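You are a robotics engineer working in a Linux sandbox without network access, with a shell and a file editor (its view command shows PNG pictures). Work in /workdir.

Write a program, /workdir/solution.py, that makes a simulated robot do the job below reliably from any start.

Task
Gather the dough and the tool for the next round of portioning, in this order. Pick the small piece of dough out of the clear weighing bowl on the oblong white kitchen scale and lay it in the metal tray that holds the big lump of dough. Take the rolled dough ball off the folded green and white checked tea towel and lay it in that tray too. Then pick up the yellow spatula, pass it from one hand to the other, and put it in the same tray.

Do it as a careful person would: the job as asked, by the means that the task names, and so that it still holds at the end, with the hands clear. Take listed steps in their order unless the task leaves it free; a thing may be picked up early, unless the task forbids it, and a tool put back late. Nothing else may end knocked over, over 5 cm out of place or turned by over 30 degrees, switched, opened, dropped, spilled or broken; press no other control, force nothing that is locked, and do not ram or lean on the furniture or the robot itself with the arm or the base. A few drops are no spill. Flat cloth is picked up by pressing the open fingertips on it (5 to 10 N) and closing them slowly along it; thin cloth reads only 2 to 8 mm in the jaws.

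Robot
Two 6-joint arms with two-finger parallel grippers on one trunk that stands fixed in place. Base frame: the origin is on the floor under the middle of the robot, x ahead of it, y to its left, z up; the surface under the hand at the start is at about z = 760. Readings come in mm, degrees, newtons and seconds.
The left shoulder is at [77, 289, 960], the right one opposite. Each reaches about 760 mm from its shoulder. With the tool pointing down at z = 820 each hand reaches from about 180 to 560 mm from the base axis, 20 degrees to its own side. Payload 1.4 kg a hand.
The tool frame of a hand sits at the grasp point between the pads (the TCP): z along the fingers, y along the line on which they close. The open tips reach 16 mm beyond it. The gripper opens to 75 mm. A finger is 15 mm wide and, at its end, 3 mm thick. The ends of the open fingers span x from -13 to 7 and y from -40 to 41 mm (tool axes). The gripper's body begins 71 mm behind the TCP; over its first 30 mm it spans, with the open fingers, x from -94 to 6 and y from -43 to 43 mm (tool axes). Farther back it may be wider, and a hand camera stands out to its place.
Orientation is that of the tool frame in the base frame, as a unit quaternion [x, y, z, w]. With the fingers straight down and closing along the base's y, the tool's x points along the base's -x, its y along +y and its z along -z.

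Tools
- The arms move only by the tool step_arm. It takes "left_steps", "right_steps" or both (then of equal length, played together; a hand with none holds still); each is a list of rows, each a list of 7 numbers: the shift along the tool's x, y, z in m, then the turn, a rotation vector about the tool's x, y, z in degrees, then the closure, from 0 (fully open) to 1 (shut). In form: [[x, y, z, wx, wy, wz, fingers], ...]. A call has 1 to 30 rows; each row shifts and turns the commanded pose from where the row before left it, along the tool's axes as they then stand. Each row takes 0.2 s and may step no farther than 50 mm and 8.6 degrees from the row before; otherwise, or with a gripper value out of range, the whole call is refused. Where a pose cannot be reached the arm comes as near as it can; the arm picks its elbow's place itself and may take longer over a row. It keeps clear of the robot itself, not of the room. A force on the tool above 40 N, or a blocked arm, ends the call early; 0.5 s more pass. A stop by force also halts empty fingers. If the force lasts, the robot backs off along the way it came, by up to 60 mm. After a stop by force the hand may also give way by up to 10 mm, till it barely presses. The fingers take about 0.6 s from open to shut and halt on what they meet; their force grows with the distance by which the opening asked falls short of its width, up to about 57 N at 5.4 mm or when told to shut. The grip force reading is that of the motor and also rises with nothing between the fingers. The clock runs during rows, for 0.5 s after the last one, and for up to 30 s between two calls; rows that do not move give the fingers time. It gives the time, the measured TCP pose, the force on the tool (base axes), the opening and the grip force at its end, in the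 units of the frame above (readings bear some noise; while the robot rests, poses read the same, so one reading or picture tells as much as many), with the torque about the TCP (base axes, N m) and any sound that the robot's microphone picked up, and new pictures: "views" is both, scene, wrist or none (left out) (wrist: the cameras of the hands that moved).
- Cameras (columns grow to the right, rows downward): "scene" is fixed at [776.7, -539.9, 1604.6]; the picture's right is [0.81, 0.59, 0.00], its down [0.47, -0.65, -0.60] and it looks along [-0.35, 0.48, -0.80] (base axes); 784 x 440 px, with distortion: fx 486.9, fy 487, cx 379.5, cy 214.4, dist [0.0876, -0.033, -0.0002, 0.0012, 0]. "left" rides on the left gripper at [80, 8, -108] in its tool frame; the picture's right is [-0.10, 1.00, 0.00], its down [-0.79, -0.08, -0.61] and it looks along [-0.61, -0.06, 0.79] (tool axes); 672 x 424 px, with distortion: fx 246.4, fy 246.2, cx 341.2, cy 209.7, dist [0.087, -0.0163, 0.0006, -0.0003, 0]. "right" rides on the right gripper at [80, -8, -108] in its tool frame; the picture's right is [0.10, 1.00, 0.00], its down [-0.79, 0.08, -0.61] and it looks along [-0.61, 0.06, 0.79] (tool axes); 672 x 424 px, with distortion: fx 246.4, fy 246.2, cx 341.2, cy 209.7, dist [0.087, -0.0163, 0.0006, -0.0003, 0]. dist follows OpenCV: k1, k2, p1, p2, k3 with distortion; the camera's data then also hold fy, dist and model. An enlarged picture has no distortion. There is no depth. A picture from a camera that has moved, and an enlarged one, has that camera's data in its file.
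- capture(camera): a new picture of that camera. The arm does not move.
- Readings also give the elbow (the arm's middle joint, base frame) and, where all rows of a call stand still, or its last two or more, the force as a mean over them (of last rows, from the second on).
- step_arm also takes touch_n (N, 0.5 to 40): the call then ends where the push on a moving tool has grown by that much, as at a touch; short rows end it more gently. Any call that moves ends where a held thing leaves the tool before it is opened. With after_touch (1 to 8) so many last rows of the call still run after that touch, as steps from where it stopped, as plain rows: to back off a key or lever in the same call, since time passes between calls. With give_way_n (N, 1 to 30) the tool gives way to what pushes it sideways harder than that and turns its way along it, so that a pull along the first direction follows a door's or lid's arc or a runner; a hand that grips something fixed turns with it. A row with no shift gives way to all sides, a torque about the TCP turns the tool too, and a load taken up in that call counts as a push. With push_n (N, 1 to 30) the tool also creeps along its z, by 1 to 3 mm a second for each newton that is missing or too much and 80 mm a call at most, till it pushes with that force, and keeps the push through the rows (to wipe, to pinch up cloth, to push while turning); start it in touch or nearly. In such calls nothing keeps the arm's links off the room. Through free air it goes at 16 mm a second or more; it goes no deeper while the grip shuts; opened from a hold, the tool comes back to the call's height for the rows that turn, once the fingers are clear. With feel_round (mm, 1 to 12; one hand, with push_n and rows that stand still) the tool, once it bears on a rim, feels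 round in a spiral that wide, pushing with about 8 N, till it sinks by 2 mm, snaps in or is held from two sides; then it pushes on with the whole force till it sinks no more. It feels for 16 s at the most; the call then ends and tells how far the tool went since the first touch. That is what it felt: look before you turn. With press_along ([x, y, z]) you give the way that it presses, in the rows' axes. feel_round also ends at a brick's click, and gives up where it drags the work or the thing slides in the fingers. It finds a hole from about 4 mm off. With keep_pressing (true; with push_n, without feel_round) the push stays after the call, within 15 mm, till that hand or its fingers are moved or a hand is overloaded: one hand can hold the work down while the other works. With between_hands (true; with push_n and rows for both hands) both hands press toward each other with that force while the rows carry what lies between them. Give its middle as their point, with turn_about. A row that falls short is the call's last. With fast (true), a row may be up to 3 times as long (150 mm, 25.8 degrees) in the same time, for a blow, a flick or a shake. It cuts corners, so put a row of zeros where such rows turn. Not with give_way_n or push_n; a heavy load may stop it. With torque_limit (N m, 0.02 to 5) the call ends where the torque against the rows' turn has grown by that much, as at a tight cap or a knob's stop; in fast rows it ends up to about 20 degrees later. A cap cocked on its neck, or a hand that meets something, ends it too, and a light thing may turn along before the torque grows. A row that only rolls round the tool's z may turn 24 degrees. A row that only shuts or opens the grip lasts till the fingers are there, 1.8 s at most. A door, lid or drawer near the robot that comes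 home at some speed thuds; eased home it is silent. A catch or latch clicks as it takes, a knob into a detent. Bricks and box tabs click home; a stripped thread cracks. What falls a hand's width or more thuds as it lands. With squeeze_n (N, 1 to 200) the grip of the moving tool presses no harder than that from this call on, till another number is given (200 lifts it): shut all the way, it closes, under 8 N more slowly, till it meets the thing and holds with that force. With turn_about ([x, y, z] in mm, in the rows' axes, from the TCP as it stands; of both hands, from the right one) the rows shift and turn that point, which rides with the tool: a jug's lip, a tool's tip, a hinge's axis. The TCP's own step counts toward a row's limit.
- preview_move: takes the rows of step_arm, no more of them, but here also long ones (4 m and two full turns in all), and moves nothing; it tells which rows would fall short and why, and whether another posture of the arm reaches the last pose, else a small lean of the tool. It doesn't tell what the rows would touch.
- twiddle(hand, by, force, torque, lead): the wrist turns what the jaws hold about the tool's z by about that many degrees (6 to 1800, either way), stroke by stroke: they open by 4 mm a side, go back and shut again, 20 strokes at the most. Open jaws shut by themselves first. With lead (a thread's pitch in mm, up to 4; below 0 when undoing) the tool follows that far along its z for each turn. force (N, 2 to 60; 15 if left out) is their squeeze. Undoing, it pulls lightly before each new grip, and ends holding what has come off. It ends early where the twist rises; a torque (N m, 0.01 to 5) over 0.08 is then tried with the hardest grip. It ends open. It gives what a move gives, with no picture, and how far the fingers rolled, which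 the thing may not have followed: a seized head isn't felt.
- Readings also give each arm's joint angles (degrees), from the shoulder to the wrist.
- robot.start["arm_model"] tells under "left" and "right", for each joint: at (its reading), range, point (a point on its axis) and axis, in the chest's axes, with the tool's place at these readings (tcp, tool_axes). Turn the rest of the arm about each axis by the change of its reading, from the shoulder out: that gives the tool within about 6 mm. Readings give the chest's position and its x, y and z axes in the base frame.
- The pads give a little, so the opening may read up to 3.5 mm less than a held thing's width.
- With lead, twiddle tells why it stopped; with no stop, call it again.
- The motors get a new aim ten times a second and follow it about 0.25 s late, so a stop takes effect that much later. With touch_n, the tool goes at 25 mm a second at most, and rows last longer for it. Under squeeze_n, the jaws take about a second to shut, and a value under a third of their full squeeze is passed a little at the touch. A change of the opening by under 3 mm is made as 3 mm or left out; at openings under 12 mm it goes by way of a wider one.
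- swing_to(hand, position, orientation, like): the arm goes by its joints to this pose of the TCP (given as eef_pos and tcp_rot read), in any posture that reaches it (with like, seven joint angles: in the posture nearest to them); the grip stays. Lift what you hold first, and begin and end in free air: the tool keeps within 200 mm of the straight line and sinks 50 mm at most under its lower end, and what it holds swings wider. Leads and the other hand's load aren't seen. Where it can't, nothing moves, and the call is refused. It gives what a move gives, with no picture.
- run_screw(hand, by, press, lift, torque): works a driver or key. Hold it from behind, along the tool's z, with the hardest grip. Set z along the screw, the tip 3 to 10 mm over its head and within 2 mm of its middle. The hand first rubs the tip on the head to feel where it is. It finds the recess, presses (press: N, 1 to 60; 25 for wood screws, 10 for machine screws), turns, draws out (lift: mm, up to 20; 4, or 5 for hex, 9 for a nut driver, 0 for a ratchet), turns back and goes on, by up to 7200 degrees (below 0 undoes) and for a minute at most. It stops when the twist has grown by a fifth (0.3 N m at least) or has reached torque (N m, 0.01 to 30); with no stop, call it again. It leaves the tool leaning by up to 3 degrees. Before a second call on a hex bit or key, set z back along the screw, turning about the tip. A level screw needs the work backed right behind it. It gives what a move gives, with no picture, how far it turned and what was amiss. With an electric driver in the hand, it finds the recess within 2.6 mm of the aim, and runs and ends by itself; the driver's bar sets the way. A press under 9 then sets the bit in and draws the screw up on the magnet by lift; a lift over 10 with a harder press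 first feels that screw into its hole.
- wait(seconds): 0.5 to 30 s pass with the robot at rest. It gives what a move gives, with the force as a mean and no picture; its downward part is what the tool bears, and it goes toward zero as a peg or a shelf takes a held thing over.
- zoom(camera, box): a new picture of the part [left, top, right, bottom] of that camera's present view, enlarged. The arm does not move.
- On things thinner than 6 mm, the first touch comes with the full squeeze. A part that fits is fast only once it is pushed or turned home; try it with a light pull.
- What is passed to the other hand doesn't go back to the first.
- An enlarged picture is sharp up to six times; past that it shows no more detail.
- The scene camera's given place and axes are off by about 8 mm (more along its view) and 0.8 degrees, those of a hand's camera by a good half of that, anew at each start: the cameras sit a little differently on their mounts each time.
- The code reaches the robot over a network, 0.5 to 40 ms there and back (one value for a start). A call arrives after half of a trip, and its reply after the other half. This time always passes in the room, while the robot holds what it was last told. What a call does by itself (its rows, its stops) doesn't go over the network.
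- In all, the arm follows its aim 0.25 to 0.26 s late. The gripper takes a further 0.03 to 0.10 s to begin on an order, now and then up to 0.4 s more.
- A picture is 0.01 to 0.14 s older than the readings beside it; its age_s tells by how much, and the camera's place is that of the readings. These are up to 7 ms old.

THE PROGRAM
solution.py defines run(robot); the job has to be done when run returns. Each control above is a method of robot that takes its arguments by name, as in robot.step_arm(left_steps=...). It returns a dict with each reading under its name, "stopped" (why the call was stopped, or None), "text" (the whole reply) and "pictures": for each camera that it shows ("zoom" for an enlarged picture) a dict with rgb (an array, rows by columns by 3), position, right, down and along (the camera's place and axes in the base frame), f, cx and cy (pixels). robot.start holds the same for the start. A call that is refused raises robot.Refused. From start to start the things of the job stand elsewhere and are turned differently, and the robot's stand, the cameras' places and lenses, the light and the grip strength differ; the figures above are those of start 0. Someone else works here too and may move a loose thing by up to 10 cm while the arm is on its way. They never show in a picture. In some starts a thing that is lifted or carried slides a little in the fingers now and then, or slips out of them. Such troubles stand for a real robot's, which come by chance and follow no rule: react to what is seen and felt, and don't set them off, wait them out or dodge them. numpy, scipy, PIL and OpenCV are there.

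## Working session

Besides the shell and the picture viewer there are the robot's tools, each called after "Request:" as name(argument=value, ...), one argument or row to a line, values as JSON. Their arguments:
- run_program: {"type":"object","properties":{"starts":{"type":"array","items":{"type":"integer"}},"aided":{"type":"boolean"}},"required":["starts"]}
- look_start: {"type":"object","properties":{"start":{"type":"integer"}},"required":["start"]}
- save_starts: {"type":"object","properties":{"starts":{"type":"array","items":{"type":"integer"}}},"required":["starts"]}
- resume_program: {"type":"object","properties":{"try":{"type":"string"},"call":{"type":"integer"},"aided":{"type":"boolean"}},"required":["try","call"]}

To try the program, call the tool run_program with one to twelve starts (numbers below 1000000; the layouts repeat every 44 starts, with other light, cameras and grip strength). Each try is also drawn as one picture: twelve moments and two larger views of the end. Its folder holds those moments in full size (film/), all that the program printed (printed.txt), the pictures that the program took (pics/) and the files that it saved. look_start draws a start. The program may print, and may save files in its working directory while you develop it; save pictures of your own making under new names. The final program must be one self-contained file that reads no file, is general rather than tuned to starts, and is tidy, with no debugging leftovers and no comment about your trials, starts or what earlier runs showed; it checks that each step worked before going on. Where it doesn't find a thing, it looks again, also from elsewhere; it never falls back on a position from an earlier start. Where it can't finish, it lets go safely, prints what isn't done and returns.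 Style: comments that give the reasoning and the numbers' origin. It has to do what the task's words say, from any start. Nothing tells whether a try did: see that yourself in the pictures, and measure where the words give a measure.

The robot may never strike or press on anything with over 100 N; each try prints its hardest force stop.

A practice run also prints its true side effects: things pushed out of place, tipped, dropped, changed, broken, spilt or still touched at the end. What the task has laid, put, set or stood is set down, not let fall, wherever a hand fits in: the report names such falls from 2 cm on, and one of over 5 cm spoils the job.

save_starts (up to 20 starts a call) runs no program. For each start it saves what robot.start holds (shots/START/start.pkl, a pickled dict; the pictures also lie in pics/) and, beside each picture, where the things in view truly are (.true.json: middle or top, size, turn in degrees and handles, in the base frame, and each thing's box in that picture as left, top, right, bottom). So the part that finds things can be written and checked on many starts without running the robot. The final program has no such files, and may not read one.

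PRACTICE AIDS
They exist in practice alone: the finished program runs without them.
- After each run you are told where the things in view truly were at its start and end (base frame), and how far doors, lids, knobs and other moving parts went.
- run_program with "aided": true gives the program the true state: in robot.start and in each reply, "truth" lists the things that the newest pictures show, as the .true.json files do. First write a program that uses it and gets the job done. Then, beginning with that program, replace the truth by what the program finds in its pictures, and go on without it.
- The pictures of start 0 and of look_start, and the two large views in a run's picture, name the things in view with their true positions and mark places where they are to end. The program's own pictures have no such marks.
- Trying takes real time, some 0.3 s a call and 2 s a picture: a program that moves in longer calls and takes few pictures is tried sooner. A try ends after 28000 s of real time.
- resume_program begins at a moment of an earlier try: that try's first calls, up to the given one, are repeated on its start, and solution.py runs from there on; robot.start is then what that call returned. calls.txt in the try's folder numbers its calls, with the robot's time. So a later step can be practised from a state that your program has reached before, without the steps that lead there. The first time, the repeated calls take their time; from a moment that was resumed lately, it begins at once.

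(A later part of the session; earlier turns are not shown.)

```bash
cd /workdir; cat src/a_base.py src/b_view.py
```

```text
"""Gather the dough and the spatula in the work tray.

Lengths are in mm and angles in degrees, in the base frame unless said otherwise. A pose is a
pair (position, rotation matrix); where noted, both may be stacks of many poses.
"""
import itertools

import cv2
import numpy as np
from scipy import ndimage
from scipy.linalg import block_diag
from scipy.optimize import least_squares
from scipy.spatial import cKDTree
from scipy.spatial.transform import Rotation

TABLE = 760.0
TRAY_FLOOR, TOWEL, SCALE, BOWL_FLOOR = TABLE + 2, TABLE + 14, TABLE + 31, TABLE + 42
DOUGH_MIDDLE = 11.5                    # a ball's or a piece's middle above what it lies on
SIDE = {"left": 1.0, "right": -1.0}
OTHER = {"left": "right", "right": "left"}
X, Y, Z = np.eye(3)
DOWN = np.diag([-1.0, 1.0, -1.0])


class Trouble(Exception):
    """A step did not work out; the message says how."""


# ---------------------------------------------------------------- geometry

def turn(axis, degrees):
    """Rotation matrix about an axis; a stack of them for an array of angles."""
    return Rotation.from_rotvec(np.multiply.outer(degrees, axis), degrees=True).as_matrix()


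def inverse(rot):
    return np.swapaxes(rot, -1, -2)


def rotated(rot, vector):
    return np.einsum("...ij,...j->...i", rot, vector)


def placed(pose, points):
    """Points given in the frame of a pose (or of each of a stack), in the base frame."""
    return pose[0][..., None, :] + points @ inverse(pose[1])


def chained(a, b):
    """The pose b, given in the frame of a, in the base frame."""
    return a[0] + rotated(a[1], b[0]), a[1] @ b[1]


def undone(pose):
    return -rotated(inverse(pose[1]), pose[0]), inverse(pose[1])


def unit(v):
    return v / np.linalg.norm(v, axis=-1, keepdims=True)


def combinations(*values):
    """One flat array for each argument, together running through all combinations."""
    return [a.ravel() for a in np.meshgrid(*values, indexing="ij")]


def sin(degrees):
    return np.sin(np.radians(degrees))


def cos(degrees):
    return np.cos(np.radians(degrees))


def atan2(y, x):
    return np.degrees(np.arctan2(y, x))


CIRCLE = turn(Z, np.arange(0.0, 360, 10)) @ X


# ---------------------------------------------------------------- the arm's kinematics
# The lengths and ranges are those of robot.start["arm_model"]. The six joints are counted
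# alike for both arms: azimuth, shoulder, elbow, and the wrist's pitch, yaw and roll.

UPPER_ARM, FOREARM, WRIST_LINK = 264.0, 252.24, 74.0
STRAIGHT = 13.76                       # the elbow's reading with the arm stretched out
TCP_FROM_WRIST = np.array([44.0, 0.0, 166.3])
# Some degrees inside the ranges. The elbow stays 13 degrees bent, which costs 3 mm of reach:
# any straighter, and the few mm by which the command leads the tool are out of reach.
LOWEST = np.array([-140.0, -80.0, STRAIGHT + 13, -84.0, -82.0, -113.0])
HIGHEST = np.array([140.0, 110.0, 165.0, 84.0, 82.0, 113.0])


def arm_base(hand):
    return np.array([60.0, 300.0 * SIDE[hand], 960.0])


def joints_read(reply, hand):
    q = np.delete(reply[hand + "_joint angles"], 2)
    return (q - [0, 0, 0, 0, 90, 0]) * [-SIDE[hand], 1, 1, 1, SIDE[hand], SIDE[hand]]


def forward_kinematics(hand, q):
    azimuth, shoulder, elbow, bend, yaw, roll = np.moveaxis(q, -1, 0)
    forearm, pitch = shoulder + elbow - STRAIGHT, shoulder + elbow + bend - 180
    out = 20 + UPPER_ARM * sin(shoulder) + FOREARM * sin(forearm) - WRIST_LINK * sin(pitch)
    up = UPPER_ARM * cos(shoulder) + FOREARM * cos(forearm) - WRIST_LINK * cos(pitch)
    wrist = arm_base(hand) + np.stack([out * cos(azimuth), out * sin(azimuth), up], -1)
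    rot = turn(Z, azimuth) @ turn(Y, pitch) @ turn(X, yaw) @ turn(Z, roll) @ DOWN
    return wrist + rot @ TCP_FROM_WRIST, rot


def inverse_kinematics(hand, pose):
    """Elbow-up joints for a pose or a stack; beyond reach the elbow comes out straight."""
    x, y, z = np.moveaxis(pose[0] - pose[1] @ TCP_FROM_WRIST - arm_base(hand), -1, 0)
    azimuth = atan2(y, x)
    rot = turn(Z, -azimuth) @ pose[1] @ DOWN
    pitch = atan2(rot[..., 0, 2], rot[..., 2, 2])
    yaw = atan2(-rot[..., 1, 2], np.hypot(rot[..., 1, 0], rot[..., 1, 1]))
    roll = atan2(rot[..., 1, 0], rot[..., 1, 1])
    out, up = np.hypot(x, y) - 20 + WRIST_LINK * sin(pitch), z + WRIST_LINK * cos(pitch)
    cosine = (out ** 2 + up ** 2 - UPPER_ARM ** 2 - FOREARM ** 2) / (2 * UPPER_ARM * FOREARM)
    knee = np.degrees(np.arccos(np.clip(cosine, -1, 1)))
    shoulder = atan2(out, up) - atan2(FOREARM * sin(knee), UPPER_ARM + FOREARM * cos(knee))
    elbow = knee + STRAIGHT
    return np.stack([azimuth, shoulder, elbow, pitch - shoulder - elbow + 180, yaw, roll], -1)


def spare_travel(q):
    """How far the joint nearest to its limit still is from it; below 0 is out of range."""
    return np.minimum(q - LOWEST, HIGHEST - q).min(-1)


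def gravity_torques(q):
    """N m on shoulder, elbow and wrist pitch, for links of 1.3 and 0.9 kg and a 1.5 kg hand."""
    wrist = -1.55 * sin(q[..., 1] + q[..., 2] + q[..., 3] - 180)
    elbow = wrist + 4.85 * sin(q[..., 1] + q[..., 2] - STRAIGHT)
    none = 0 * wrist
    return np.stack([none, elbow + 7.9 * sin(q[..., 1]), elbow, wrist, none, none], -1)


def pointing(hand, place, tilt=0.0, lean=0.0, roll=0.0):
    """Fingers down at a place, then tilted away from the arm's base, leant aside and rolled."""
    x, y, _ = np.moveaxis(place - arm_base(hand), -1, 0)
    return turn(Z, atan2(y, x)) @ turn(Y, -tilt) @ turn(X, lean) @ turn(Z, roll) @ DOWN


# ---------------------------------------------------------------- the hand's shape
# In the tool frame, from the description of the gripper and from pictures of it.

OPEN = 75.0
TIP = 16.0


def block(x, y, z, step=9):
    """Points at most a step apart on the faces of a box, given by its three spans."""
    axes = [np.linspace(a, b, int(np.ceil((b - a) / step)) + 1) for a, b in (x, y, z)]
    points = np.column_stack(combinations(*axes))
    return points[(points[:, :, None] == np.array([x, y, z])).any((1, 2))]


def finger(opening, sign):
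    """A finger is a wedge: its edge on the camera's side is straight, the other slants."""
    slices = []
    for z in (TIP, 12, *range(7, -69, -6)):
        back = np.interp(z, [-52, -37, TIP], [-92, -50, -4])
        thickness = np.interp(z, [-55, -10, TIP], [25, 7, 2.6])
        slices.append(block((back, 6.5), (opening / 2, opening / 2 + thickness), (z, z)))
    return np.vstack(slices) * [1, sign, 1]


PALM = block((-94, 6), (-43, 43), (-88, -64))
MOTOR = block((-73, -15), (-29, 29), (-180, -88))
STALK = block((-15, 80), (-13, 13), (-124, -114))
CAMERA = [87, 0, -117.5] + block((-11, 11), (-20, 20), (-9, 9)) @ turn(Y, 37.5)


def hand_parts(opening):
    return [finger(opening, 1), finger(opening, -1), PALM, MOTOR, STALK, CAMERA]


# ---------------------------------------------------------------- pictures

def white_of(rgb):
    """The camera's colour cast, from the bright, nearly grey pixels of table, floor and trays."""
    pixels = rgb.reshape(-1, 3).astype(np.float32)
    high, low = pixels.max(1), pixels.min(1)
    grey = pixels[(high > 80) & (high < 245) & (high - low < 0.22 * high)]
    return np.median(grey / grey.mean(1, keepdims=True), 0) if len(grey) else np.ones(3, "f")


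def camera_pose(picture):
    axes = np.column_stack([picture["right"], picture["down"], picture["along"]])
    return np.array(picture["position"], float), Rotation.from_matrix(axes).as_matrix()


class View:
    """A picture sorted by colour, with its camera's name and pose and the arm's joints."""

    def __init__(self, camera, joints, picture, white):
        self.camera, self.joints, self.pose = camera, joints, camera_pose(picture)
        self.spots, self.paired = [], {}       # what may be a landmark, and which one it is
        self.f = picture["f"]
        self.lens = np.array([[self.f, 0, picture["cx"]],
                              [0, picture.get("fy") or self.f, picture["cy"]], [0, 0, 1]])
        self.distortion = np.array(picture.get("dist", np.zeros(5)), float)
        rgb = cv2.GaussianBlur(picture["rgb"] / (255 * white), (0, 0), 0.7).astype(np.float32)
        self.grey = rgb.mean(2)
        self.hue, self.saturation, value = cv2.split(cv2.cvtColor(rgb, cv2.COLOR_RGB2HSV))
        # After white balance dough has a hue of 42-50, the spatula 56-62, the towel's checks
        # 120-135, and wood under 35. Dough has a saturation of 0.45 and its reflections half
        # of that. The others vary with glare, so they end where they lose a share of their own.
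        lit = value > 0.13
        warmth = self.warmth = self.saturation * (lit & (self.hue > 35) & (self.hue < 70))
        lemon = cv2.GaussianBlur(warmth ** 2 * (self.hue - 53.5), (0, 0), 2) > 0
        self.dough = ndimage.binary_opening(~lemon & (warmth > 0.27), np.ones((3, 3)))
        self.yellow = lemon & (warmth > np.maximum(0.25, 0.55 * ndimage.maximum_filter(warmth, 7)))
        green = self.saturation * (lit & (abs(self.hue - 125) < 22))
        self.green = green > np.maximum(0.2, 0.7 * ndimage.maximum_filter(green, 15))
        self.hidden = np.ones_like(lit)        # the picture's border and what the hands cover
        self.hidden[2:-2, 2:-2] = False
        self.veiled = np.zeros_like(lit)       # where the bowl's wall may be in the way

    def rays(self, pixels):
        """Unit rays in the camera's frame through pixels (column, row)."""
        flat = cv2.undistortPoints(np.reshape(pixels, (-1, 1, 2)).astype(float),
                                   self.lens, self.distortion)[:, 0]
        return unit(np.column_stack([flat, np.ones(len(flat))]))

    def on_level(self, rays, z):
        """Where rays meet the level z. Those that never do end far away."""
        rays = rays @ self.pose[1].T
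        return self.pose[0] + rays * ((z - self.pose[0][2]) / np.minimum(rays[..., 2:], -0.01))

    def pixels(self, points):
        """Where points show. Those behind the camera come out far off the picture."""
        local = (points - self.pose[0]) @ self.pose[1]
        flat = local[..., :2] / np.maximum(local[..., 2:], 0.3 * abs(local[..., :2]).sum(
            -1, keepdims=True) + 1e-6)
        r2 = np.minimum((flat ** 2).sum(-1, keepdims=True), 3.0)
        flat = flat * (1 + self.distortion[0] * r2 + self.distortion[1] * r2 ** 2)
        return flat * self.lens.diagonal()[:2] + self.lens[:2, 2]

    def sample(self, image, points, outside=0.0):
        """An image's values where points show."""
        columns, rows = np.moveaxis(self.pixels(points), -1, 0)
        return ndimage.map_coordinates(image.astype(np.float32), [rows, columns], order=1,
                                       cval=outside)

    def shows(self, points):
        return self.sample(self.hidden, points, outside=1.0) < 0.5

    def cover(self, mask, points):
        """Mark what a convex body covers."""
        points = points[(points - self.pose[0]) @ self.pose[1][:, 2] > 10]
        if len(points):
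            hull = cv2.convexHull(self.pixels(points).astype("i"))
            cv2.fillConvexPoly(mask.view(np.uint8), hull, 1)
            cv2.polylines(mask.view(np.uint8), [hull], True, 1, thickness=3)

    def unveil(self, points):
        """Look for dough among points of the bowl, whose wall pales it and whose rim cuts it."""
        self.cover(self.veiled, points)
        pale = self.warmth > np.maximum(0.085, 0.5 * ndimage.maximum_filter(self.warmth, 5))
        pale = ndimage.binary_opening(pale & self.veiled & ~self.yellow, np.ones((3, 3)))
        self.dough = self.dough & ~self.veiled | ndimage.binary_closing(pale, np.ones((3, 3)), 6)


class Spot:
    """Something seen in a picture: its kind and the ray through its middle."""

    def __init__(self, kind, view, ray):
        self.kind, self.view, self.ray = kind, view, ray
        self.radius, self.slimness, self.whole = 1.0, 1.0, True

    def at(self, level):
        return self.view.on_level(self.ray, level)

    def size(self, level):
        """The radius in mm that it has if it lies at that level."""
        return self.radius * np.linalg.norm(self.at(level) - self.view.pose[0])

    def miss(self, points):
        """By how much its ray misses points."""
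        origin, rot = self.view.pose
        return np.linalg.norm(np.cross(points - origin, rot @ self.ray), axis=-1)


class Blob(Spot):
    """A patch of one colour, with its radius as an angle and its shape."""

    def __init__(self, kind, view, where, cutting):
        rays = view.rays(np.column_stack(where[::-1]))
        weight = rays[:, 2] ** 3                 # a pixel's solid angle, times f squared
        super().__init__(kind, view, unit(weight @ rays))
        self.radius = np.sqrt(weight.sum() / np.pi) / view.f
        off = rays - np.outer(rays @ self.ray, self.ray)
        spread, axes = np.linalg.eigh((off.T * weight) @ off / weight.sum())
        short, long = 2 * np.sqrt(spread[1:] + 1e-9)     # the half axes of an ellipse like it
        self.slimness, self.focus = long / short, axes[:, 2] * np.sqrt(long ** 2 - short ** 2)
        self.whole = self.radius ** 2 > 0.92 * short * long and not cutting[where].any()

    def spheroid(self, level):
        """Its shape as a spheroid that lies level: the short radius and the way to a focus."""
        near, far = self.view.on_level(self.ray + np.outer([-0.1, 0.1], self.focus), level)
        return self.size(level) / np.sqrt(self.slimness), 5 * (far - near)


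def patches(mask, least):
    labels, _ = ndimage.label(mask)
    found = ndimage.value_indices(labels, ignore_value=0).values()
    return [where for where in found if len(where[0]) >= least]


def dough_blobs(view):
    """The patches of dough; the packets' yellows are redder, paler or stronger."""
    return [Blob("dough", view, where, view.hidden)
            for where in patches(ndimage.binary_fill_holes(view.dough), 30)
            if view.veiled[where].all() or 41 < np.median(view.hue[where]) < 51
            and 0.3 < np.median(view.saturation[where]) < 0.58]


def towel_checks(view):
    """The towel's dark squares, about 20 mm wide."""
    cutting = view.hidden | ndimage.binary_dilation(view.dough | view.yellow, iterations=3)
    blobs = [Blob("check", view, where, cutting)
             for where in patches(ndimage.binary_opening(view.green), 20)]
    return [b for b in blobs if b.slimness < 2.2 and 6 < b.size(TOWEL) < 15]
```

```bash
cd /workdir; cat src/f_move.py
```

```text
# ---------------------------------------------------------------- moving

def dead_band(q):
    """By how many degrees friction keeps each joint behind its aim: up to 10 mm at the tips.

    Fitted to moves in free air, less 15 %, so that a joint rather stops short than overshoots.
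    """
    return 0.85 * ([0.18, 0.17, 0.5, 0.2, 0.3, 0.27]
                   + abs(gravity_torques(q)) * [0, 0.07, 0.01, 0.13, 0, 0])


def between(hand, start, end, t):
    """The joints at the shares t of the way between two postures.

    The TCP goes round the arm's base, out and up at even rates, so it never sags on the way.
    """
    ends = forward_kinematics(hand, np.array([start, end]))[0] - arm_base(hand)
    polar = np.column_stack([atan2(ends[:, 1], ends[:, 0]), np.hypot(*ends.T[:2]), ends[:, 2]])
    azimuth, out, up = (polar[0] + np.outer(t, polar[1] - polar[0])).T
    places = arm_base(hand) + np.column_stack([out * cos(azimuth), out * sin(azimuth), up])
    rots = forward_kinematics(hand, start + np.outer(t, end - start))[1]
    q = inverse_kinematics(hand, (places, rots))
    # Out of reach the elbow stays bent; its neighbours make up for that, or the tips would dip.
    q += np.outer((LOWEST[2] - 3 - q[:, 2]).clip(0), [0, -0.49, 1, -0.51, 0, 0])
    return q.clip(np.minimum(LOWEST - 3, start), np.maximum(HIGHEST + 3, start))


def steps_along(hand, path):
    """The shifts (m) and turns of step_arm's rows that lead the tool along a path of joints."""
    places, rots = forward_kinematics(hand, path)
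    shifts, turns = chained(undone((places[:-1], rots[:-1])), (places[1:], rots[1:]))
    return np.hstack([shifts / 1000, Rotation.from_matrix(turns).as_rotvec(degrees=True)])


def rows_needed(steps, shift, angle):
    """How many rows of at most a shift and an angle each step takes."""
    return (np.linalg.norm(steps.reshape(-1, 2, 3), axis=2) / [shift / 1000, angle]).max(1)


class Arm:
    """One arm, moved by true poses."""

    def __init__(self, robot, calibration, hand):
        self.robot, self.calibration, self.hand = robot, calibration, hand
        self.joints, self.opening = joints_read(robot.start, hand), OPEN
        self.aim, self.closure = self.joints, 0.0      # what was last commanded
        self.lead = np.zeros(6)        # where each joint's aim is meant to be in its dead band
        self.load = None               # points of what it holds, in the tool frame

    @property
    def pose(self):
        return self.calibration.true_pose(self.hand, self.joints)

    def spare(self, pose):
        return spare_travel(self.calibration.joints_for(self.hand, pose))

    def shifted(self, pose, shift=0.0):
        """The pose shifted, and tilted away from the arm's base as far as the reach requires."""
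        x, y, _ = pose[0] - arm_base(self.hand)
        rots = turn(unit(np.array([y, -x, 0])), np.arange(0.0, 30)) @ pose[1]
        spare = self.spare((pose[0] + shift, rots))
        return pose[0] + shift, rots[np.minimum(spare, 0).argmax()]

    def above(self, pose, height):
        """A pose to come down from. Far out it lies a little inward, so that on the way down all
        joints keep turning one way, whatever small corrections are made."""
        stretch = np.interp(self.calibration.joints_for(self.hand, pose)[2], [50, 80], [0.3, 0])
        return self.shifted(pose, height * (Z - stretch * unit((pose[0] - arm_base(self.hand))
                                                               * [1, 1, 0])))

    def play(self, aims, **options):
        """Command joints one after another, and rest a row, so that the arm has settled.

        Returns False if a row fell short, which ends the call.
        """
        path = [self.aim]
        for aim in (*aims, aims[-1]):  # a row may take 50 mm and 8.6 degrees
            parts = int(rows_needed(steps_along(self.hand, np.array([path[-1], aim])), 45, 8)[0])
            path += list(np.linspace(path[-1], aim, parts + 2)[1:])
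        rows = [[*map(float, step), self.closure] for step in steps_along(self.hand, np.array(path))]
        for first in range(0, len(rows), 30):
            reply = self.robot.step_arm(**{self.hand + "_steps": rows[first:first + 30]}, **options)
            self.aim = self.joints = joints_read(reply, self.hand)
            self.opening = reply[self.hand + "_gripper_width"]
            if reply["stopped"]:
                raise Trouble(f"the {self.hand} arm was stopped: {reply['stopped']}")
            if any("out of reach" in key for key in reply):
                return False
        self.aim = self.trued(aims[-1])
        return True

    def trued(self, aim):
        """The aim, corrected by where the joints have come to rest.

        Rows are relative, so the aim is only known to 1 mm and 0.1 degrees. At full stretch that
        is several degrees of the elbow, much more than the dead band leaves open.
        """
        steps = slopes(lambda q: steps_along(self.hand, np.array([aim, q]))[0], aim)
        doubt = np.linalg.inv(steps) * ([0.001] * 3 + [0.1] * 3)
        cov, band = doubt @ doubt.T, dead_band(aim)
        surprise = self.joints + self.lead * band - aim
        return aim + cov @ np.linalg.solve(cov + np.diag((0.7 * band) ** 2), surprise)

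    def aims_to(self, end, pace):
        """Aims that bring the joints to end with the least jerk, since the soft arm rings.

        A joint that turns round only moves once its aim has crossed the dead band, so the aim
        jumps across. It never lies beyond the band, so what the tips meet is pressed lightly.
        """
        way = steps_along(self.hand, between(self.hand, self.joints, end, np.linspace(0, 1, 20)))
        t = np.linspace(0, 1, int(1.9 * rows_needed(way, pace, 2 + pace / 6).sum()) + 4)
        path = between(self.hand, self.joints, end, t ** 3 * (10 - 15 * t + 6 * t * t))
        leads = [(self.aim - self.joints) / dead_band(self.joints)]
        for change, band in zip(np.diff(path, axis=0), dead_band(path[1:])):
            leads.append((leads[-1].clip(-1, 1) + 20 * change / band).clip(-1, 1))
        self.lead = leads[-1]
        return (path + leads * dead_band(path))[1:]

    def go(self, pose, pace=40.0):
        """Ease to a pose at up to pace mm a row."""
        end = between(self.hand, self.joints, self.calibration.joints_for(self.hand, pose), [1])[0]
        near = np.linalg.norm(self.calibration.true_pose(self.hand, end)[0] - pose[0]) < 8
        if not (near and any(self.play(self.aims_to(end, pace)) for _ in range(3))
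                or self.miss(pose) < 8):
            raise Trouble(f"the {self.hand} arm can't reach {pose[0].round()}")

    def miss(self, pose):
        return np.linalg.norm(self.pose[0] - pose[0])

    def settle(self, pose, within=2.0):
        """Creep to a pose. Friction lets the arm stop some mm off, so try up to three times."""
        for _ in range(3):
            self.go(pose, pace=8)
            if self.miss(pose) < within:
                break
        if self.miss(pose) > 10:
            raise Trouble(f"the {self.hand} hand is held up {self.miss(pose):.0f} mm short")

    def set_fingers(self, opening, **options):
        """Open or close to a width, and return the width at which the fingers stop."""
        self.closure = float(1 - min(opening, OPEN) / OPEN)
        self.play([self.aim] * 3, **options)
        return self.opening

    def open(self, opening=OPEN):
        self.load = None
        self.set_fingers(opening)


# ---------------------------------------------------------------- keeping clear

HAND = np.vstack(hand_parts(0.0))
SPREAD = np.zeros_like(HAND)           # how each point moves for a mm of opening
SPREAD[:2 * len(finger(0, 1)), 1] = np.repeat([0.5, -0.5], len(finger(0, 1)))
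# The room that each point needs: the tips come close to the surface, while 2 degrees of doubt
# and the rims' own few mm make it a centimetre for the body.
NEEDS = np.interp(np.linalg.norm(HAND - TIP * Z, axis=1), [8, 30, 70], [1.0, 4.0, 10.0])


class Tray:
    """A tray's lie, and where there is dough in it (on a grid that moves with the tray)."""
    CELLS = np.column_stack(combinations(*[np.arange(-128.0, 129, 2)] * 2, [0.0]))

    def __init__(self, lie, views):
        self.lie, self.filled = lie, np.zeros(len(self.CELLS), bool)
        self.take_stock(views)

    def cells(self):
        return placed(level_pose(self.lie, TRAY_FLOOR + DOUGH_MIDDLE), self.CELLS)

    def take_stock(self, views):
        """Dough hides the floor behind it, so it counts where most views agree on it."""
        shown = np.array([view.shows(self.cells()) for view in views])
        dough = np.array([view.sample(view.dough, self.cells()) for view in views]) * shown
        self.filled = np.where(shown.any(0), dough.sum(0) > 0.6 * shown.sum(0), self.filled)

    def stocked(self, point):
        """Whether there was dough at a point when stock was last taken."""
        return (np.linalg.norm((self.cells()[self.filled] - point)[:, :2], axis=1) < 6).any()

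    def holds(self, points):
        return TRAY.share(*own_plane(self.lie, points)) < 0.97


class Room:
    """A map of how high things stand. The hands come from above, so nothing else is needed."""
    CORNER, CELL, SHAPE = np.array([-100.0, -900.0]), 2.0, (560, 900)
    REACHES = (0, 2, 4, 6, 10, 14, 18)         # the distances at which gap() feels sideways

    def __init__(self):
        self.trays, self.checks = [], np.zeros((0, 3))
        self.bowl = self.scale = None  # the bowl's lie, and the one it has in its place on the scale
        self.redraw()

    def index(self, points):
        x, y = np.moveaxis(np.rint((points[..., :2] - self.CORNER) / self.CELL).astype(int), -1, 0)
        return x.clip(0, self.SHAPE[0] - 1) * self.SHAPE[1] + y.clip(0, self.SHAPE[1] - 1)

    def widened(self, heights, reach):
        disc = cv2.getStructuringElement(cv2.MORPH_ELLIPSE, (2 * int(reach / self.CELL) + 1,) * 2)
        return cv2.dilate(heights.reshape(self.SHAPE), disc).ravel()

    def redraw(self):
        grid = self.CORNER + self.CELL * np.column_stack(combinations(*map(np.arange, self.SHAPE)))
        heights = np.full(len(grid), TABLE, np.float32)

        def stand(where, level):
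            np.maximum(heights, np.where(where, level, 0), out=heights)

        def near(points, reach):
            marked = np.zeros(len(grid), np.uint8)
            marked[self.index(points)] = 1
            return self.widened(marked, reach) > 0

        stand(off_beam(np.pad(grid, ((0, 0), (0, 1)))) < 4, BEAM_TOP)
        stand(near(self.checks, 30), TOWEL)
        for tray in self.trays:
            share = TRAY.share(*own_plane(tray.lie, grid))
            stand(share < 1.04, np.where(share < 0.89, TRAY_FLOOR, TRAY.level))
            stand(near(tray.cells()[tray.filled], 4), TRAY_FLOOR + 40)
        if self.bowl is not None:
            # The bowl's floor is flat to 0.62 of the rim and curves up from there. The scale
            # lies crosswise under it, and its keys stand out on one side or the other.
            share = BOWL.share(*own_plane(self.bowl, grid))
            stand(share < 1.02, BOWL_FLOOR + np.interp(share, [0.62, 0.72, 0.8, 1], [0, 4, 15, 63]))
            x, y = own_plane(self.scale, grid)
            stand((abs(x) < 82) & (abs(y) < 140), SCALE)
        self.heights = [self.widened(heights, reach) for reach in self.REACHES]
        self.spaces = self.CELL * ndimage.distance_transform_edt(
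            heights.reshape(self.SHAPE) <= TRAY_FLOOR).ravel()

    def level(self, points):
        return self.heights[0][self.index(points)]

    def space(self, points):
        """How far the bare table or tray floor extends round points."""
        return self.spaces[self.index(points)]

    def gap(self, points):
        """The points' distance from the things; below 0, how deep they are in them."""
        index, z = self.index(points), points[..., 2].astype(np.float32)
        gap = z - self.heights[0][index]
        for reach, heights in zip(self.REACHES[1:], self.heights[1:]):
            gap = np.minimum(gap, np.hypot(np.float32(reach), (z - heights[index]).clip(0)))
        return gap

    def crowding(self, arm, poses, opening):
        """By how much an arm's hand at each pose lacks the room that it needs.

        The robot refuses to bring a hand within 8 mm of the beam, and goes by the readings.
        """
        points = HAND + np.multiply.outer(opening, SPREAD)
        lack = NEEDS - self.gap(placed(poses, points))
        if poses[0][..., 0].min() < BEAM_FRONT + 200:
            read = forward_kinematics(arm.hand, arm.calibration.joints_for(arm.hand, poses))
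            lack = np.maximum(lack, 11 - off_beam(placed(read, points)))
        return lack.max(-1).clip(0)


def cheapest(costs, surcharge):
    """The index and value of the least cost + surcharge(indices); the latter is slow and >= 0."""
    order = np.argsort(costs)[:np.isfinite(costs).sum()]
    best = (None, np.inf)
    for first in range(0, len(order), 200):
        batch = order[first:first + 200]
        if costs[batch[0]] >= best[1]:
            break
        totals = costs[batch] + surcharge(batch)
        if totals.min() < best[1]:
            best = (batch[totals.argmin()], totals.min())
    return best


def picked(poses, index):
    return poses[0][index], poses[1][index]


def strain(arm, poses, least=0.0):
    """A cost for poses: none in mid range, some near a joint's limit, endless beyond."""
    spare = arm.spare(poses)
    return np.where(spare < least, np.inf, (1 - spare / 15).clip(0) * 1.5)


def steepness(axes):
    """By how many degrees axes are off the level."""
    return np.degrees(np.arcsin(abs(axes[..., 2]).clip(0, 1)))


def travel(arm, room, goal):
    """Go to a pose: up as far as needed, across, and down. A load is carried low and slowly."""
    points = np.vstack([HAND + arm.opening * SPREAD] + [arm.load] * (arm.load is not None))
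    start, ways = arm.pose, []
    for level in np.arange(min(start[0][2], goal[0][2]), TABLE + 290, 15):
        ends = [arm.shifted(pose, max(level - pose[0][2], 0) * Z) for pose in (start, goal)]
        joints = between(arm.hand, *(arm.calibration.joints_for(arm.hand, end) for end in ends),
                         np.linspace(0, 1, 40))
        gap = room.gap(placed(arm.calibration.true_pose(arm.hand, joints), points)).min()
        ways.append((gap, ends))
        if gap >= 18:
            break
    up, over = max(ways, key=lambda way: way[0], default=(0, (start, goal)))[1]
    pace = 45 if arm.load is None else 30
    if up[0][2] > start[0][2] + 1:
        arm.go(up, pace / 2)
    arm.go(over, pace)
    if over[0][2] > goal[0][2] + 1:
        arm.go(goal, pace / 2)
```

```bash
cd /workdir; cat src/g_plan.py
```

```text
# ---------------------------------------------------------------- planning grips and places
# Costs are in mm of missing room, or what is judged to be as bad as that.

def plan_look(arm, own_view, points, level, tilts, lean=0.0, rolls=(0, -60, 60)):
    """The pose at a level from which a hand's camera sees points best: many, near, from above.

    The hand stays on this side of the points, since tall packets stand behind the things.
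    """
    farthest = np.median(np.linalg.norm((points - arm_base(arm.hand))[:, :2], axis=1))
    azimuth, out, tilt, roll = combinations(
        np.arange(-75, 76, 5), np.arange(200, max(farthest, 260), 20), tilts, rolls)
    places = arm_base(arm.hand) * [1, 1, 0] + np.column_stack(
        [out * cos(azimuth), out * sin(azimuth), level + 0 * out])
    poses = places, pointing(arm.hand, places, tilt, lean, roll)
    cameras = chained(poses, arm.calibration.mounted(arm.hand))
    away = points - cameras[0][:, None]
    shown = own_view.shows(placed(own_view.pose, away @ cameras[1]))
    shown &= ~behind_beam(cameras[0], points)
    # The errors of an unrolled hand are known best, so a roll has to gain a third.
    worth = (shown * -away[..., 2] / (away ** 2).sum(-1)).sum(1) / (1 + abs(roll) / 180)
    allowed = (arm.spare(poses) > 3) & ((places[:, 0] > 240) | (abs(places[:, 1]) > 480))
    return picked(poses, np.where(allowed, worth, -1).argmax())


PAD = np.array([-0.5, 0.0, 9.0])       # where dough sits best: its middle 7 mm in from the tips
TIP_CORNERS = np.array([[-4.0, 0, TIP], [6.5, 0, TIP]])
STILL = np.zeros(3), np.eye(3)


def plan_dough_grip(arm, room, middle, radius, focus, motion=STILL):
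    """The best pose and opening for taking a bit of dough, as (cost, pose, opening).

    Far out the fingers have to tilt to reach, and then the palm comes near the bowl's rim.
    With a motion, the cost is what it would be once the dough and all round it have so moved.
    """
    heading, tilt, bank = combinations(np.arange(-120, 121, 5), np.arange(-36, 67, 3),
                                       np.arange(-20, 21, 5))
    x, y, _ = motion[1].T @ (placed(motion, middle[None])[0] - arm_base(arm.hand))
    rots = turn(Z, atan2(y, x) + heading) @ turn(X, bank) @ turn(Y, -tilt) @ DOWN
    closing = rots[:, :, 1]
    # Lengthwise or askew, a piece needs more opening and may twist out. Leave 7 mm a side.
    extra = 2 * (np.hypot(radius, closing @ focus) - radius)
    opening = 2 * radius + extra + 14
    # Tilted tips reach lower. They must stay within 8.5 mm under the middle, off the floor,
    # so the dough then sits less deep between them, towards their corner.
    sunk = (8.5 - (opening / 2 + 2.6) * abs(closing[:, 2])
            + (rots[:, 2] @ (TIP_CORNERS - TIP_CORNERS[1]).T).min(1))
    inward = (PAD - TIP_CORNERS[1]) / 7
    depth = (sunk / (rots[:, 2] @ inward).clip(0.1)).clip(None, 7)
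    poses = middle - rotated(rots, TIP_CORNERS[1] + np.outer(depth, inward)), rots
    costs = (strain(arm, chained(motion, poses)) + 0.02 * abs(tilt) + 0.05 * abs(bank)
             + 0.004 * abs(heading) + 0.3 * extra + 0.3 * (7 - depth) ** 2)
    # The last look, from 28 mm higher, should show all of it.
    cameras = chained(poses, arm.calibration.mounted(arm.hand))[0] + 28 * Z
    costs += 5 * behind_beam(cameras, middle + radius * CIRCLE[::3]).any(1)
    best, cost = cheapest(costs, lambda i: room.crowding(arm, picked(poses, i), opening[i]))
    return (cost, None, None) if best is None else (cost, picked(poses, best), opening[best])


RIM_OPENING = 50.0
RIM_GRIP = np.array([-6.0, 0.0, -1.0])         # the middle of a finger's width, 17 mm from its tip


def motion_between(lie, goal):
    return chained(level_pose(goal, 0), undone(level_pose(lie, 0)))


def drawn_in(arm, room, yaw):
    """The bowl's lie 30 mm nearer to an arm. It still stands firm: the plate's radius is 53."""
    return np.r_[room.scale[:2] + 30 * unit(arm_base(arm.hand)[:2] - room.scale[:2]), yaw]


def plan_bowl_turn(arm, room, *dough):
    """The lie of the bowl, drawn in and turned, that makes dough easiest to take: (cost, lie)."""
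    best = np.inf, None
    for angle in sorted(range(-105, 106, 15), key=abs):
        lie, cost = drawn_in(arm, room, room.scale[2] + angle), 0.04 * abs(angle)
        if cost < best[0]:
            cost += plan_dough_grip(arm, room, *dough, motion_between(room.bowl, lie))[0]
        best = min(best, (cost, lie), key=lambda plan: plan[0])
    return best


def plan_stroke(arm, room, goal):
    """How to slide the bowl by its rim as far as one grip allows on the way to a lie.

    It is turned while drawn in, where more of the rim is within reach. Returns the tool's pose
    in the bowl's frame, the move of the tool that lifts it off the rim, and the lies to go through.
    """
    corners = [drawn_in(arm, room, lie[2]) for lie in (room.bowl, goal)]
    way = [room.bowl]
    for corner in corners * int(abs(goal[2] - room.bowl[2]) > 20) + [goal]:
        parts = int(np.ceil(np.linalg.norm(corner - way[-1]) / 16))
        way += list(np.linspace(way[-1], corner, parts + 1)[1:])
    # The fingers straddle the wall, which leans out by 24 degrees at the sides and 31 at the ends.
    # They come and go along its slope: along themselves they would meet the rim where it curves.
    which, flip, tilt = combinations(np.arange(0, len(BOWL.points), 2), [-90, 90],
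                                     np.arange(-35, 11, 5))
    rim = np.column_stack([BOWL.points[which], np.full(len(which), BOWL.level)])
    walls = turn(Z, BOWL.normals[which])
    walls = walls @ turn(Y, atan2((walls[:, :, 0] * rim).sum(1), 205))
    rots = walls @ turn(Z, flip) @ turn(Y, tilt) @ DOWN
    grips, rises = (rim - rots @ RIM_GRIP, rots), 45 * rotated(inverse(rots), walls[:, :, 2])
    poses = [chained(level_pose(lie, 0), grips) for lie in way]
    strains = np.array([np.maximum(strain(arm, pose), strain(arm, chained(pose, (rises, STILL[1]))))
                        for pose in poses])
    covered = np.minimum(np.linalg.norm(np.diff(way, axis=0), axis=1).cumsum(), 200)
    costs = (np.maximum.accumulate(strains)[1:] + 0.04 * abs(tilt + 15)
             + 0.2 * (200 - covered[:, None]))
    best, _ = cheapest(costs.min(0), lambda i: room.crowding(arm, picked(poses[0], i), RIM_OPENING))
    if best is None:
        raise Trouble("the bowl's rim is out of reach")
    return picked(grips, best), (rises[best], STILL[1]), way[1:costs[:, best].argmin() + 2]


def plan_dough_place(arm, room, tray, held_at, keep_free):
    """The best pose for laying down dough, held at a point of the tool, as (cost, pose)."""
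    spots = placed(level_pose(tray.lie, TRAY_FLOOR + DOUGH_MIDDLE + 3.5), np.column_stack(
        combinations(*[np.arange(-100.0, 101, 10)] * 2, [0.0])))
    space = room.space(spots)
    if keep_free is not None:
        space = np.minimum(space, np.linalg.norm(spots[:, None] - keep_free, axis=2).min(1))
    which, tilt, roll = combinations(np.flatnonzero(space > 16), np.arange(0, 61, 5),
                                     np.arange(-60, 61, 30))
    if not len(which):
        return np.inf, None
    rots = pointing(arm.hand, spots[which], tilt, 0.0, roll)
    poses = spots[which] - rots @ held_at, rots
    costs = (strain(arm, poses) + 0.03 * tilt + 0.1 * steepness(rots[:, :, 1])
             + 0.2 * (40 - space[which]).clip(0) + 0.003 * np.linalg.norm(
                 poses[0] - arm.pose[0], axis=1))
    best, cost = cheapest(costs, lambda i: room.crowding(arm, picked(poses, i), 38.0))
    return cost, None if best is None else picked(poses, best)


# The handle is free from -16 to 64. One hand takes it by the blade, which is about the centre
# of mass, the other by the ring. Both close on its sides, one from each face of the spatula.
BY_BLADE, BY_RING = 0.0, 48.0
WIDE_PARTS = SPATULA[abs(SPATULA[:, 1]) > 7]
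CLAMP = np.vstack([points[points[:, 2] > -30] for points in (finger(12, 1), finger(12, -1))])
HANDLE_OPENING, STANDOFF = 36.0, 55.0
TIP_MIDDLE = np.array([1.0, 0.0, TIP])
OVER = turn(X, 180.0)


def backed(poses, distance):
    return poses[0] - distance * poses[1][..., 2], poses[1]


def handle_grips(along, yaw, tilt, lean, depth):
    """Tool poses in the spatula's frame: from above, with the tips depth past the handle's middle."""
    rots = turn(X, lean) @ turn(Z, yaw) @ turn(Y, tilt) @ DOWN
    # A tip is 10 mm wide; tilted or leant, its lowest corner is what counts.
    rise = 5 * abs(sin(tilt)) + 9 * abs(sin(lean)) - depth
    return np.column_stack([along + 0 * rise, 0 * rise, rise]) - rots @ TIP_MIDDLE, rots


def leeway(grips, points):
    """How far the fingers, shut on the handle in each of some grips, stay from points."""
    return cKDTree(points).query(placed(grips, CLAMP))[0].min(-1)


def plan_spatula_grip(arm, room, lying, along, yaw):
    """The best grip for taking the spatula up, as (cost, tool pose in the spatula's frame)."""
    tilt, lean = combinations(np.arange(-30, 51, 5), np.arange(-15, 16, 5))
    grips = handle_grips(along, yaw + 0 * tilt, tilt, lean, 3.5)
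    poses = chained(lying, grips)
    costs = (strain(arm, poses) + 0.05 * abs(tilt) + 0.4 * abs(lean)
             + 0.5 * (7 - leeway(grips, WIDE_PARTS)).clip(0))
    # The tips are meant to touch, so judge the room from a little higher.
    best, cost = cheapest(costs, lambda i: room.crowding(
        arm, (poses[0][i] + 3 * Z, poses[1][i]), HANDLE_OPENING))
    return cost, None if best is None else picked(grips, best)


def spatula_beds(room, tray):
    """The poses in which the spatula fits on the tray's bare floor, and their costs."""
    x, y, yaw = combinations(*[np.arange(-104.0, 105, 13)] * 2, np.arange(0, 360, 15))
    beds = chained(level_pose(tray.lie, TRAY_FLOOR + 3.5),
                   (np.column_stack([x, y, 0 * x]), turn(Z, yaw)))
    outline = placed(beds, SPATULA[SPATULA[:, 2] < -3])
    inside = tray.holds(outline.reshape(-1, 3)).reshape(outline.shape[:2])
    space = (inside * room.space(outline)).min(1)
    return picked(beds, space > 3), 0.3 * (20 - space[space > 3]).clip(0)


def plan_spatula_place(arm, room, beds, grip):
    """The best pose of the hand for laying the spatula down, as (cost, pose).

    Held from below, it is laid face down. Far out the hand has to lean, and sets the blade
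    down on an edge, which leaves it 10 mm to tip at the most.
    """
    if not len(beds[1]):
        return np.inf, None
    which, roll = combinations(np.arange(len(beds[1])), np.arange(-30, 31, 10))
    lying = chained(picked(beds[0], which), (np.zeros(3), turn(X, roll + 180 * (grip[1][2, 2] > 0))))
    tips = np.column_stack(combinations([-4, 6.5], [-13, 13], [TIP]))
    blade = np.column_stack(combinations([-50], [-20, 20], [-2.5, 2.5]))
    lowest = placed(lying, np.vstack([placed(grip, tips), blade]))[..., 2].min(1)
    poses = chained((lying[0] + np.outer(TRAY_FLOOR - lowest, Z), lying[1]), grip)
    costs = strain(arm, poses) + beds[1][which] + 0.12 * abs(roll)
    best, cost = cheapest(costs, lambda i: room.crowding(arm, (poses[0][i] + 3 * Z, poses[1][i]), 20.0))
    return cost, None if best is None else picked(poses, best)


def taking_grips(giving):
    """Grips from the other face, with the tips 5 mm past the handle, as (cost, grip).

    One camera tells the distance to 5 mm only, so the fingers keep as far as they can from the
    blade, the ring and, with 4 mm more, the giving fingers.
    """
    face = np.zeros(3), OVER if giving[1][2, 2] < 0 else np.eye(3)
    along = np.arange(-8.0, 60, 2)
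    for yaw, tilt in itertools.product([0, 180], range(-20, 41, 10)):
        grips = chained(face, handle_grips(along, yaw + 0 * along, tilt + 0 * along, 0 * along, 8.5))
        free = np.minimum(leeway(grips, WIDE_PARTS), leeway(grips, placed(giving, CLAMP)) - 4)
        grip = picked(grips, free.argmax())
        # The camera sees 90 mm of the spatula on its own side of the fingers, 170 mm beyond.
        blind = grip[0][0] > 20 and grip[1][0, 0] < 0
        if free.max() > 8:
            yield 0.02 * abs(tilt) + 0.4 * max(15 - free.max(), 0) + blind, grip


def plan_meeting(giver, taker, room, giving, taking):
    """Where the hands meet, face to face in front of the robot: (cost, the spatula's pose)."""
    x, y, z, swing, dip, spin = combinations(
        np.arange(300, 501, 50), np.arange(-120, 121, 60), [100, 135, 170],
        *[np.arange(-40, 41, 20)] * 2, np.arange(0, 360, 30))
    rots = turn(Z, swing) @ turn(X, dip - 90 * SIDE[giver.hand]) @ turn(Z, spin)
    meetings = np.column_stack([x, y, TABLE + z]), rots @ OVER if giving[1][2, 2] > 0 else rots
    costs = 0.02 * (z - 100) + 0.01 * (abs(swing) + abs(dip)) + 0.005 * (abs(y) + abs(x - 350))
    stops = [(arm, backed(grip, back)) for arm, grip in ((giver, giving), (taker, taking))
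             for back in (0, STANDOFF)]
    for arm, grip in stops:
        left = np.isfinite(costs)
        if left.any():
            costs[left] += strain(arm, chained(picked(meetings, left), grip), least=4)

    def crowding(i):                   # with 25 mm to spare below, since the hands swing in
        lower = meetings[0][i] - 25 * Z, meetings[1][i]
        return (10 - room.gap(placed(lower, SPATULA)).min(1)).clip(0) + sum(
            room.crowding(arm, chained(lower, grip), OPEN) for arm, grip in stops)

    best, cost = cheapest(costs, crowding)
    return cost, None if best is None else picked(meetings, best)


def plan_pass(room, beds, givings):
    """The best of some (cost, giver, taker, giving grip), with all that follows from it.

    Returns the giver, its grip, the taker's grip and the spatula's pose where they meet.
    """
    options = [(cost + more, giver, taker, giving, taking) for cost, giver, taker, giving in givings
               if giving is not None for more, taking in taking_grips(giving)]
    least, best = np.inf, None
    for cost, giver, taker, giving, taking in sorted(options, key=lambda option: option[0]):
        if cost + 2 < least:           # no meeting is free, so don't hunt for gains under 2
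            cost += plan_spatula_place(taker, room, beds, taking)[0]
        if cost + 2 < least:
            more, meeting = plan_meeting(giver, taker, room, giving, taking)
            if cost + more < least:
                least, best = cost + more, (giver, giving, taking, meeting)
    if least > 30:
        raise Trouble("the hands can't both pass the spatula on and reach the tray with it")
    return best
```

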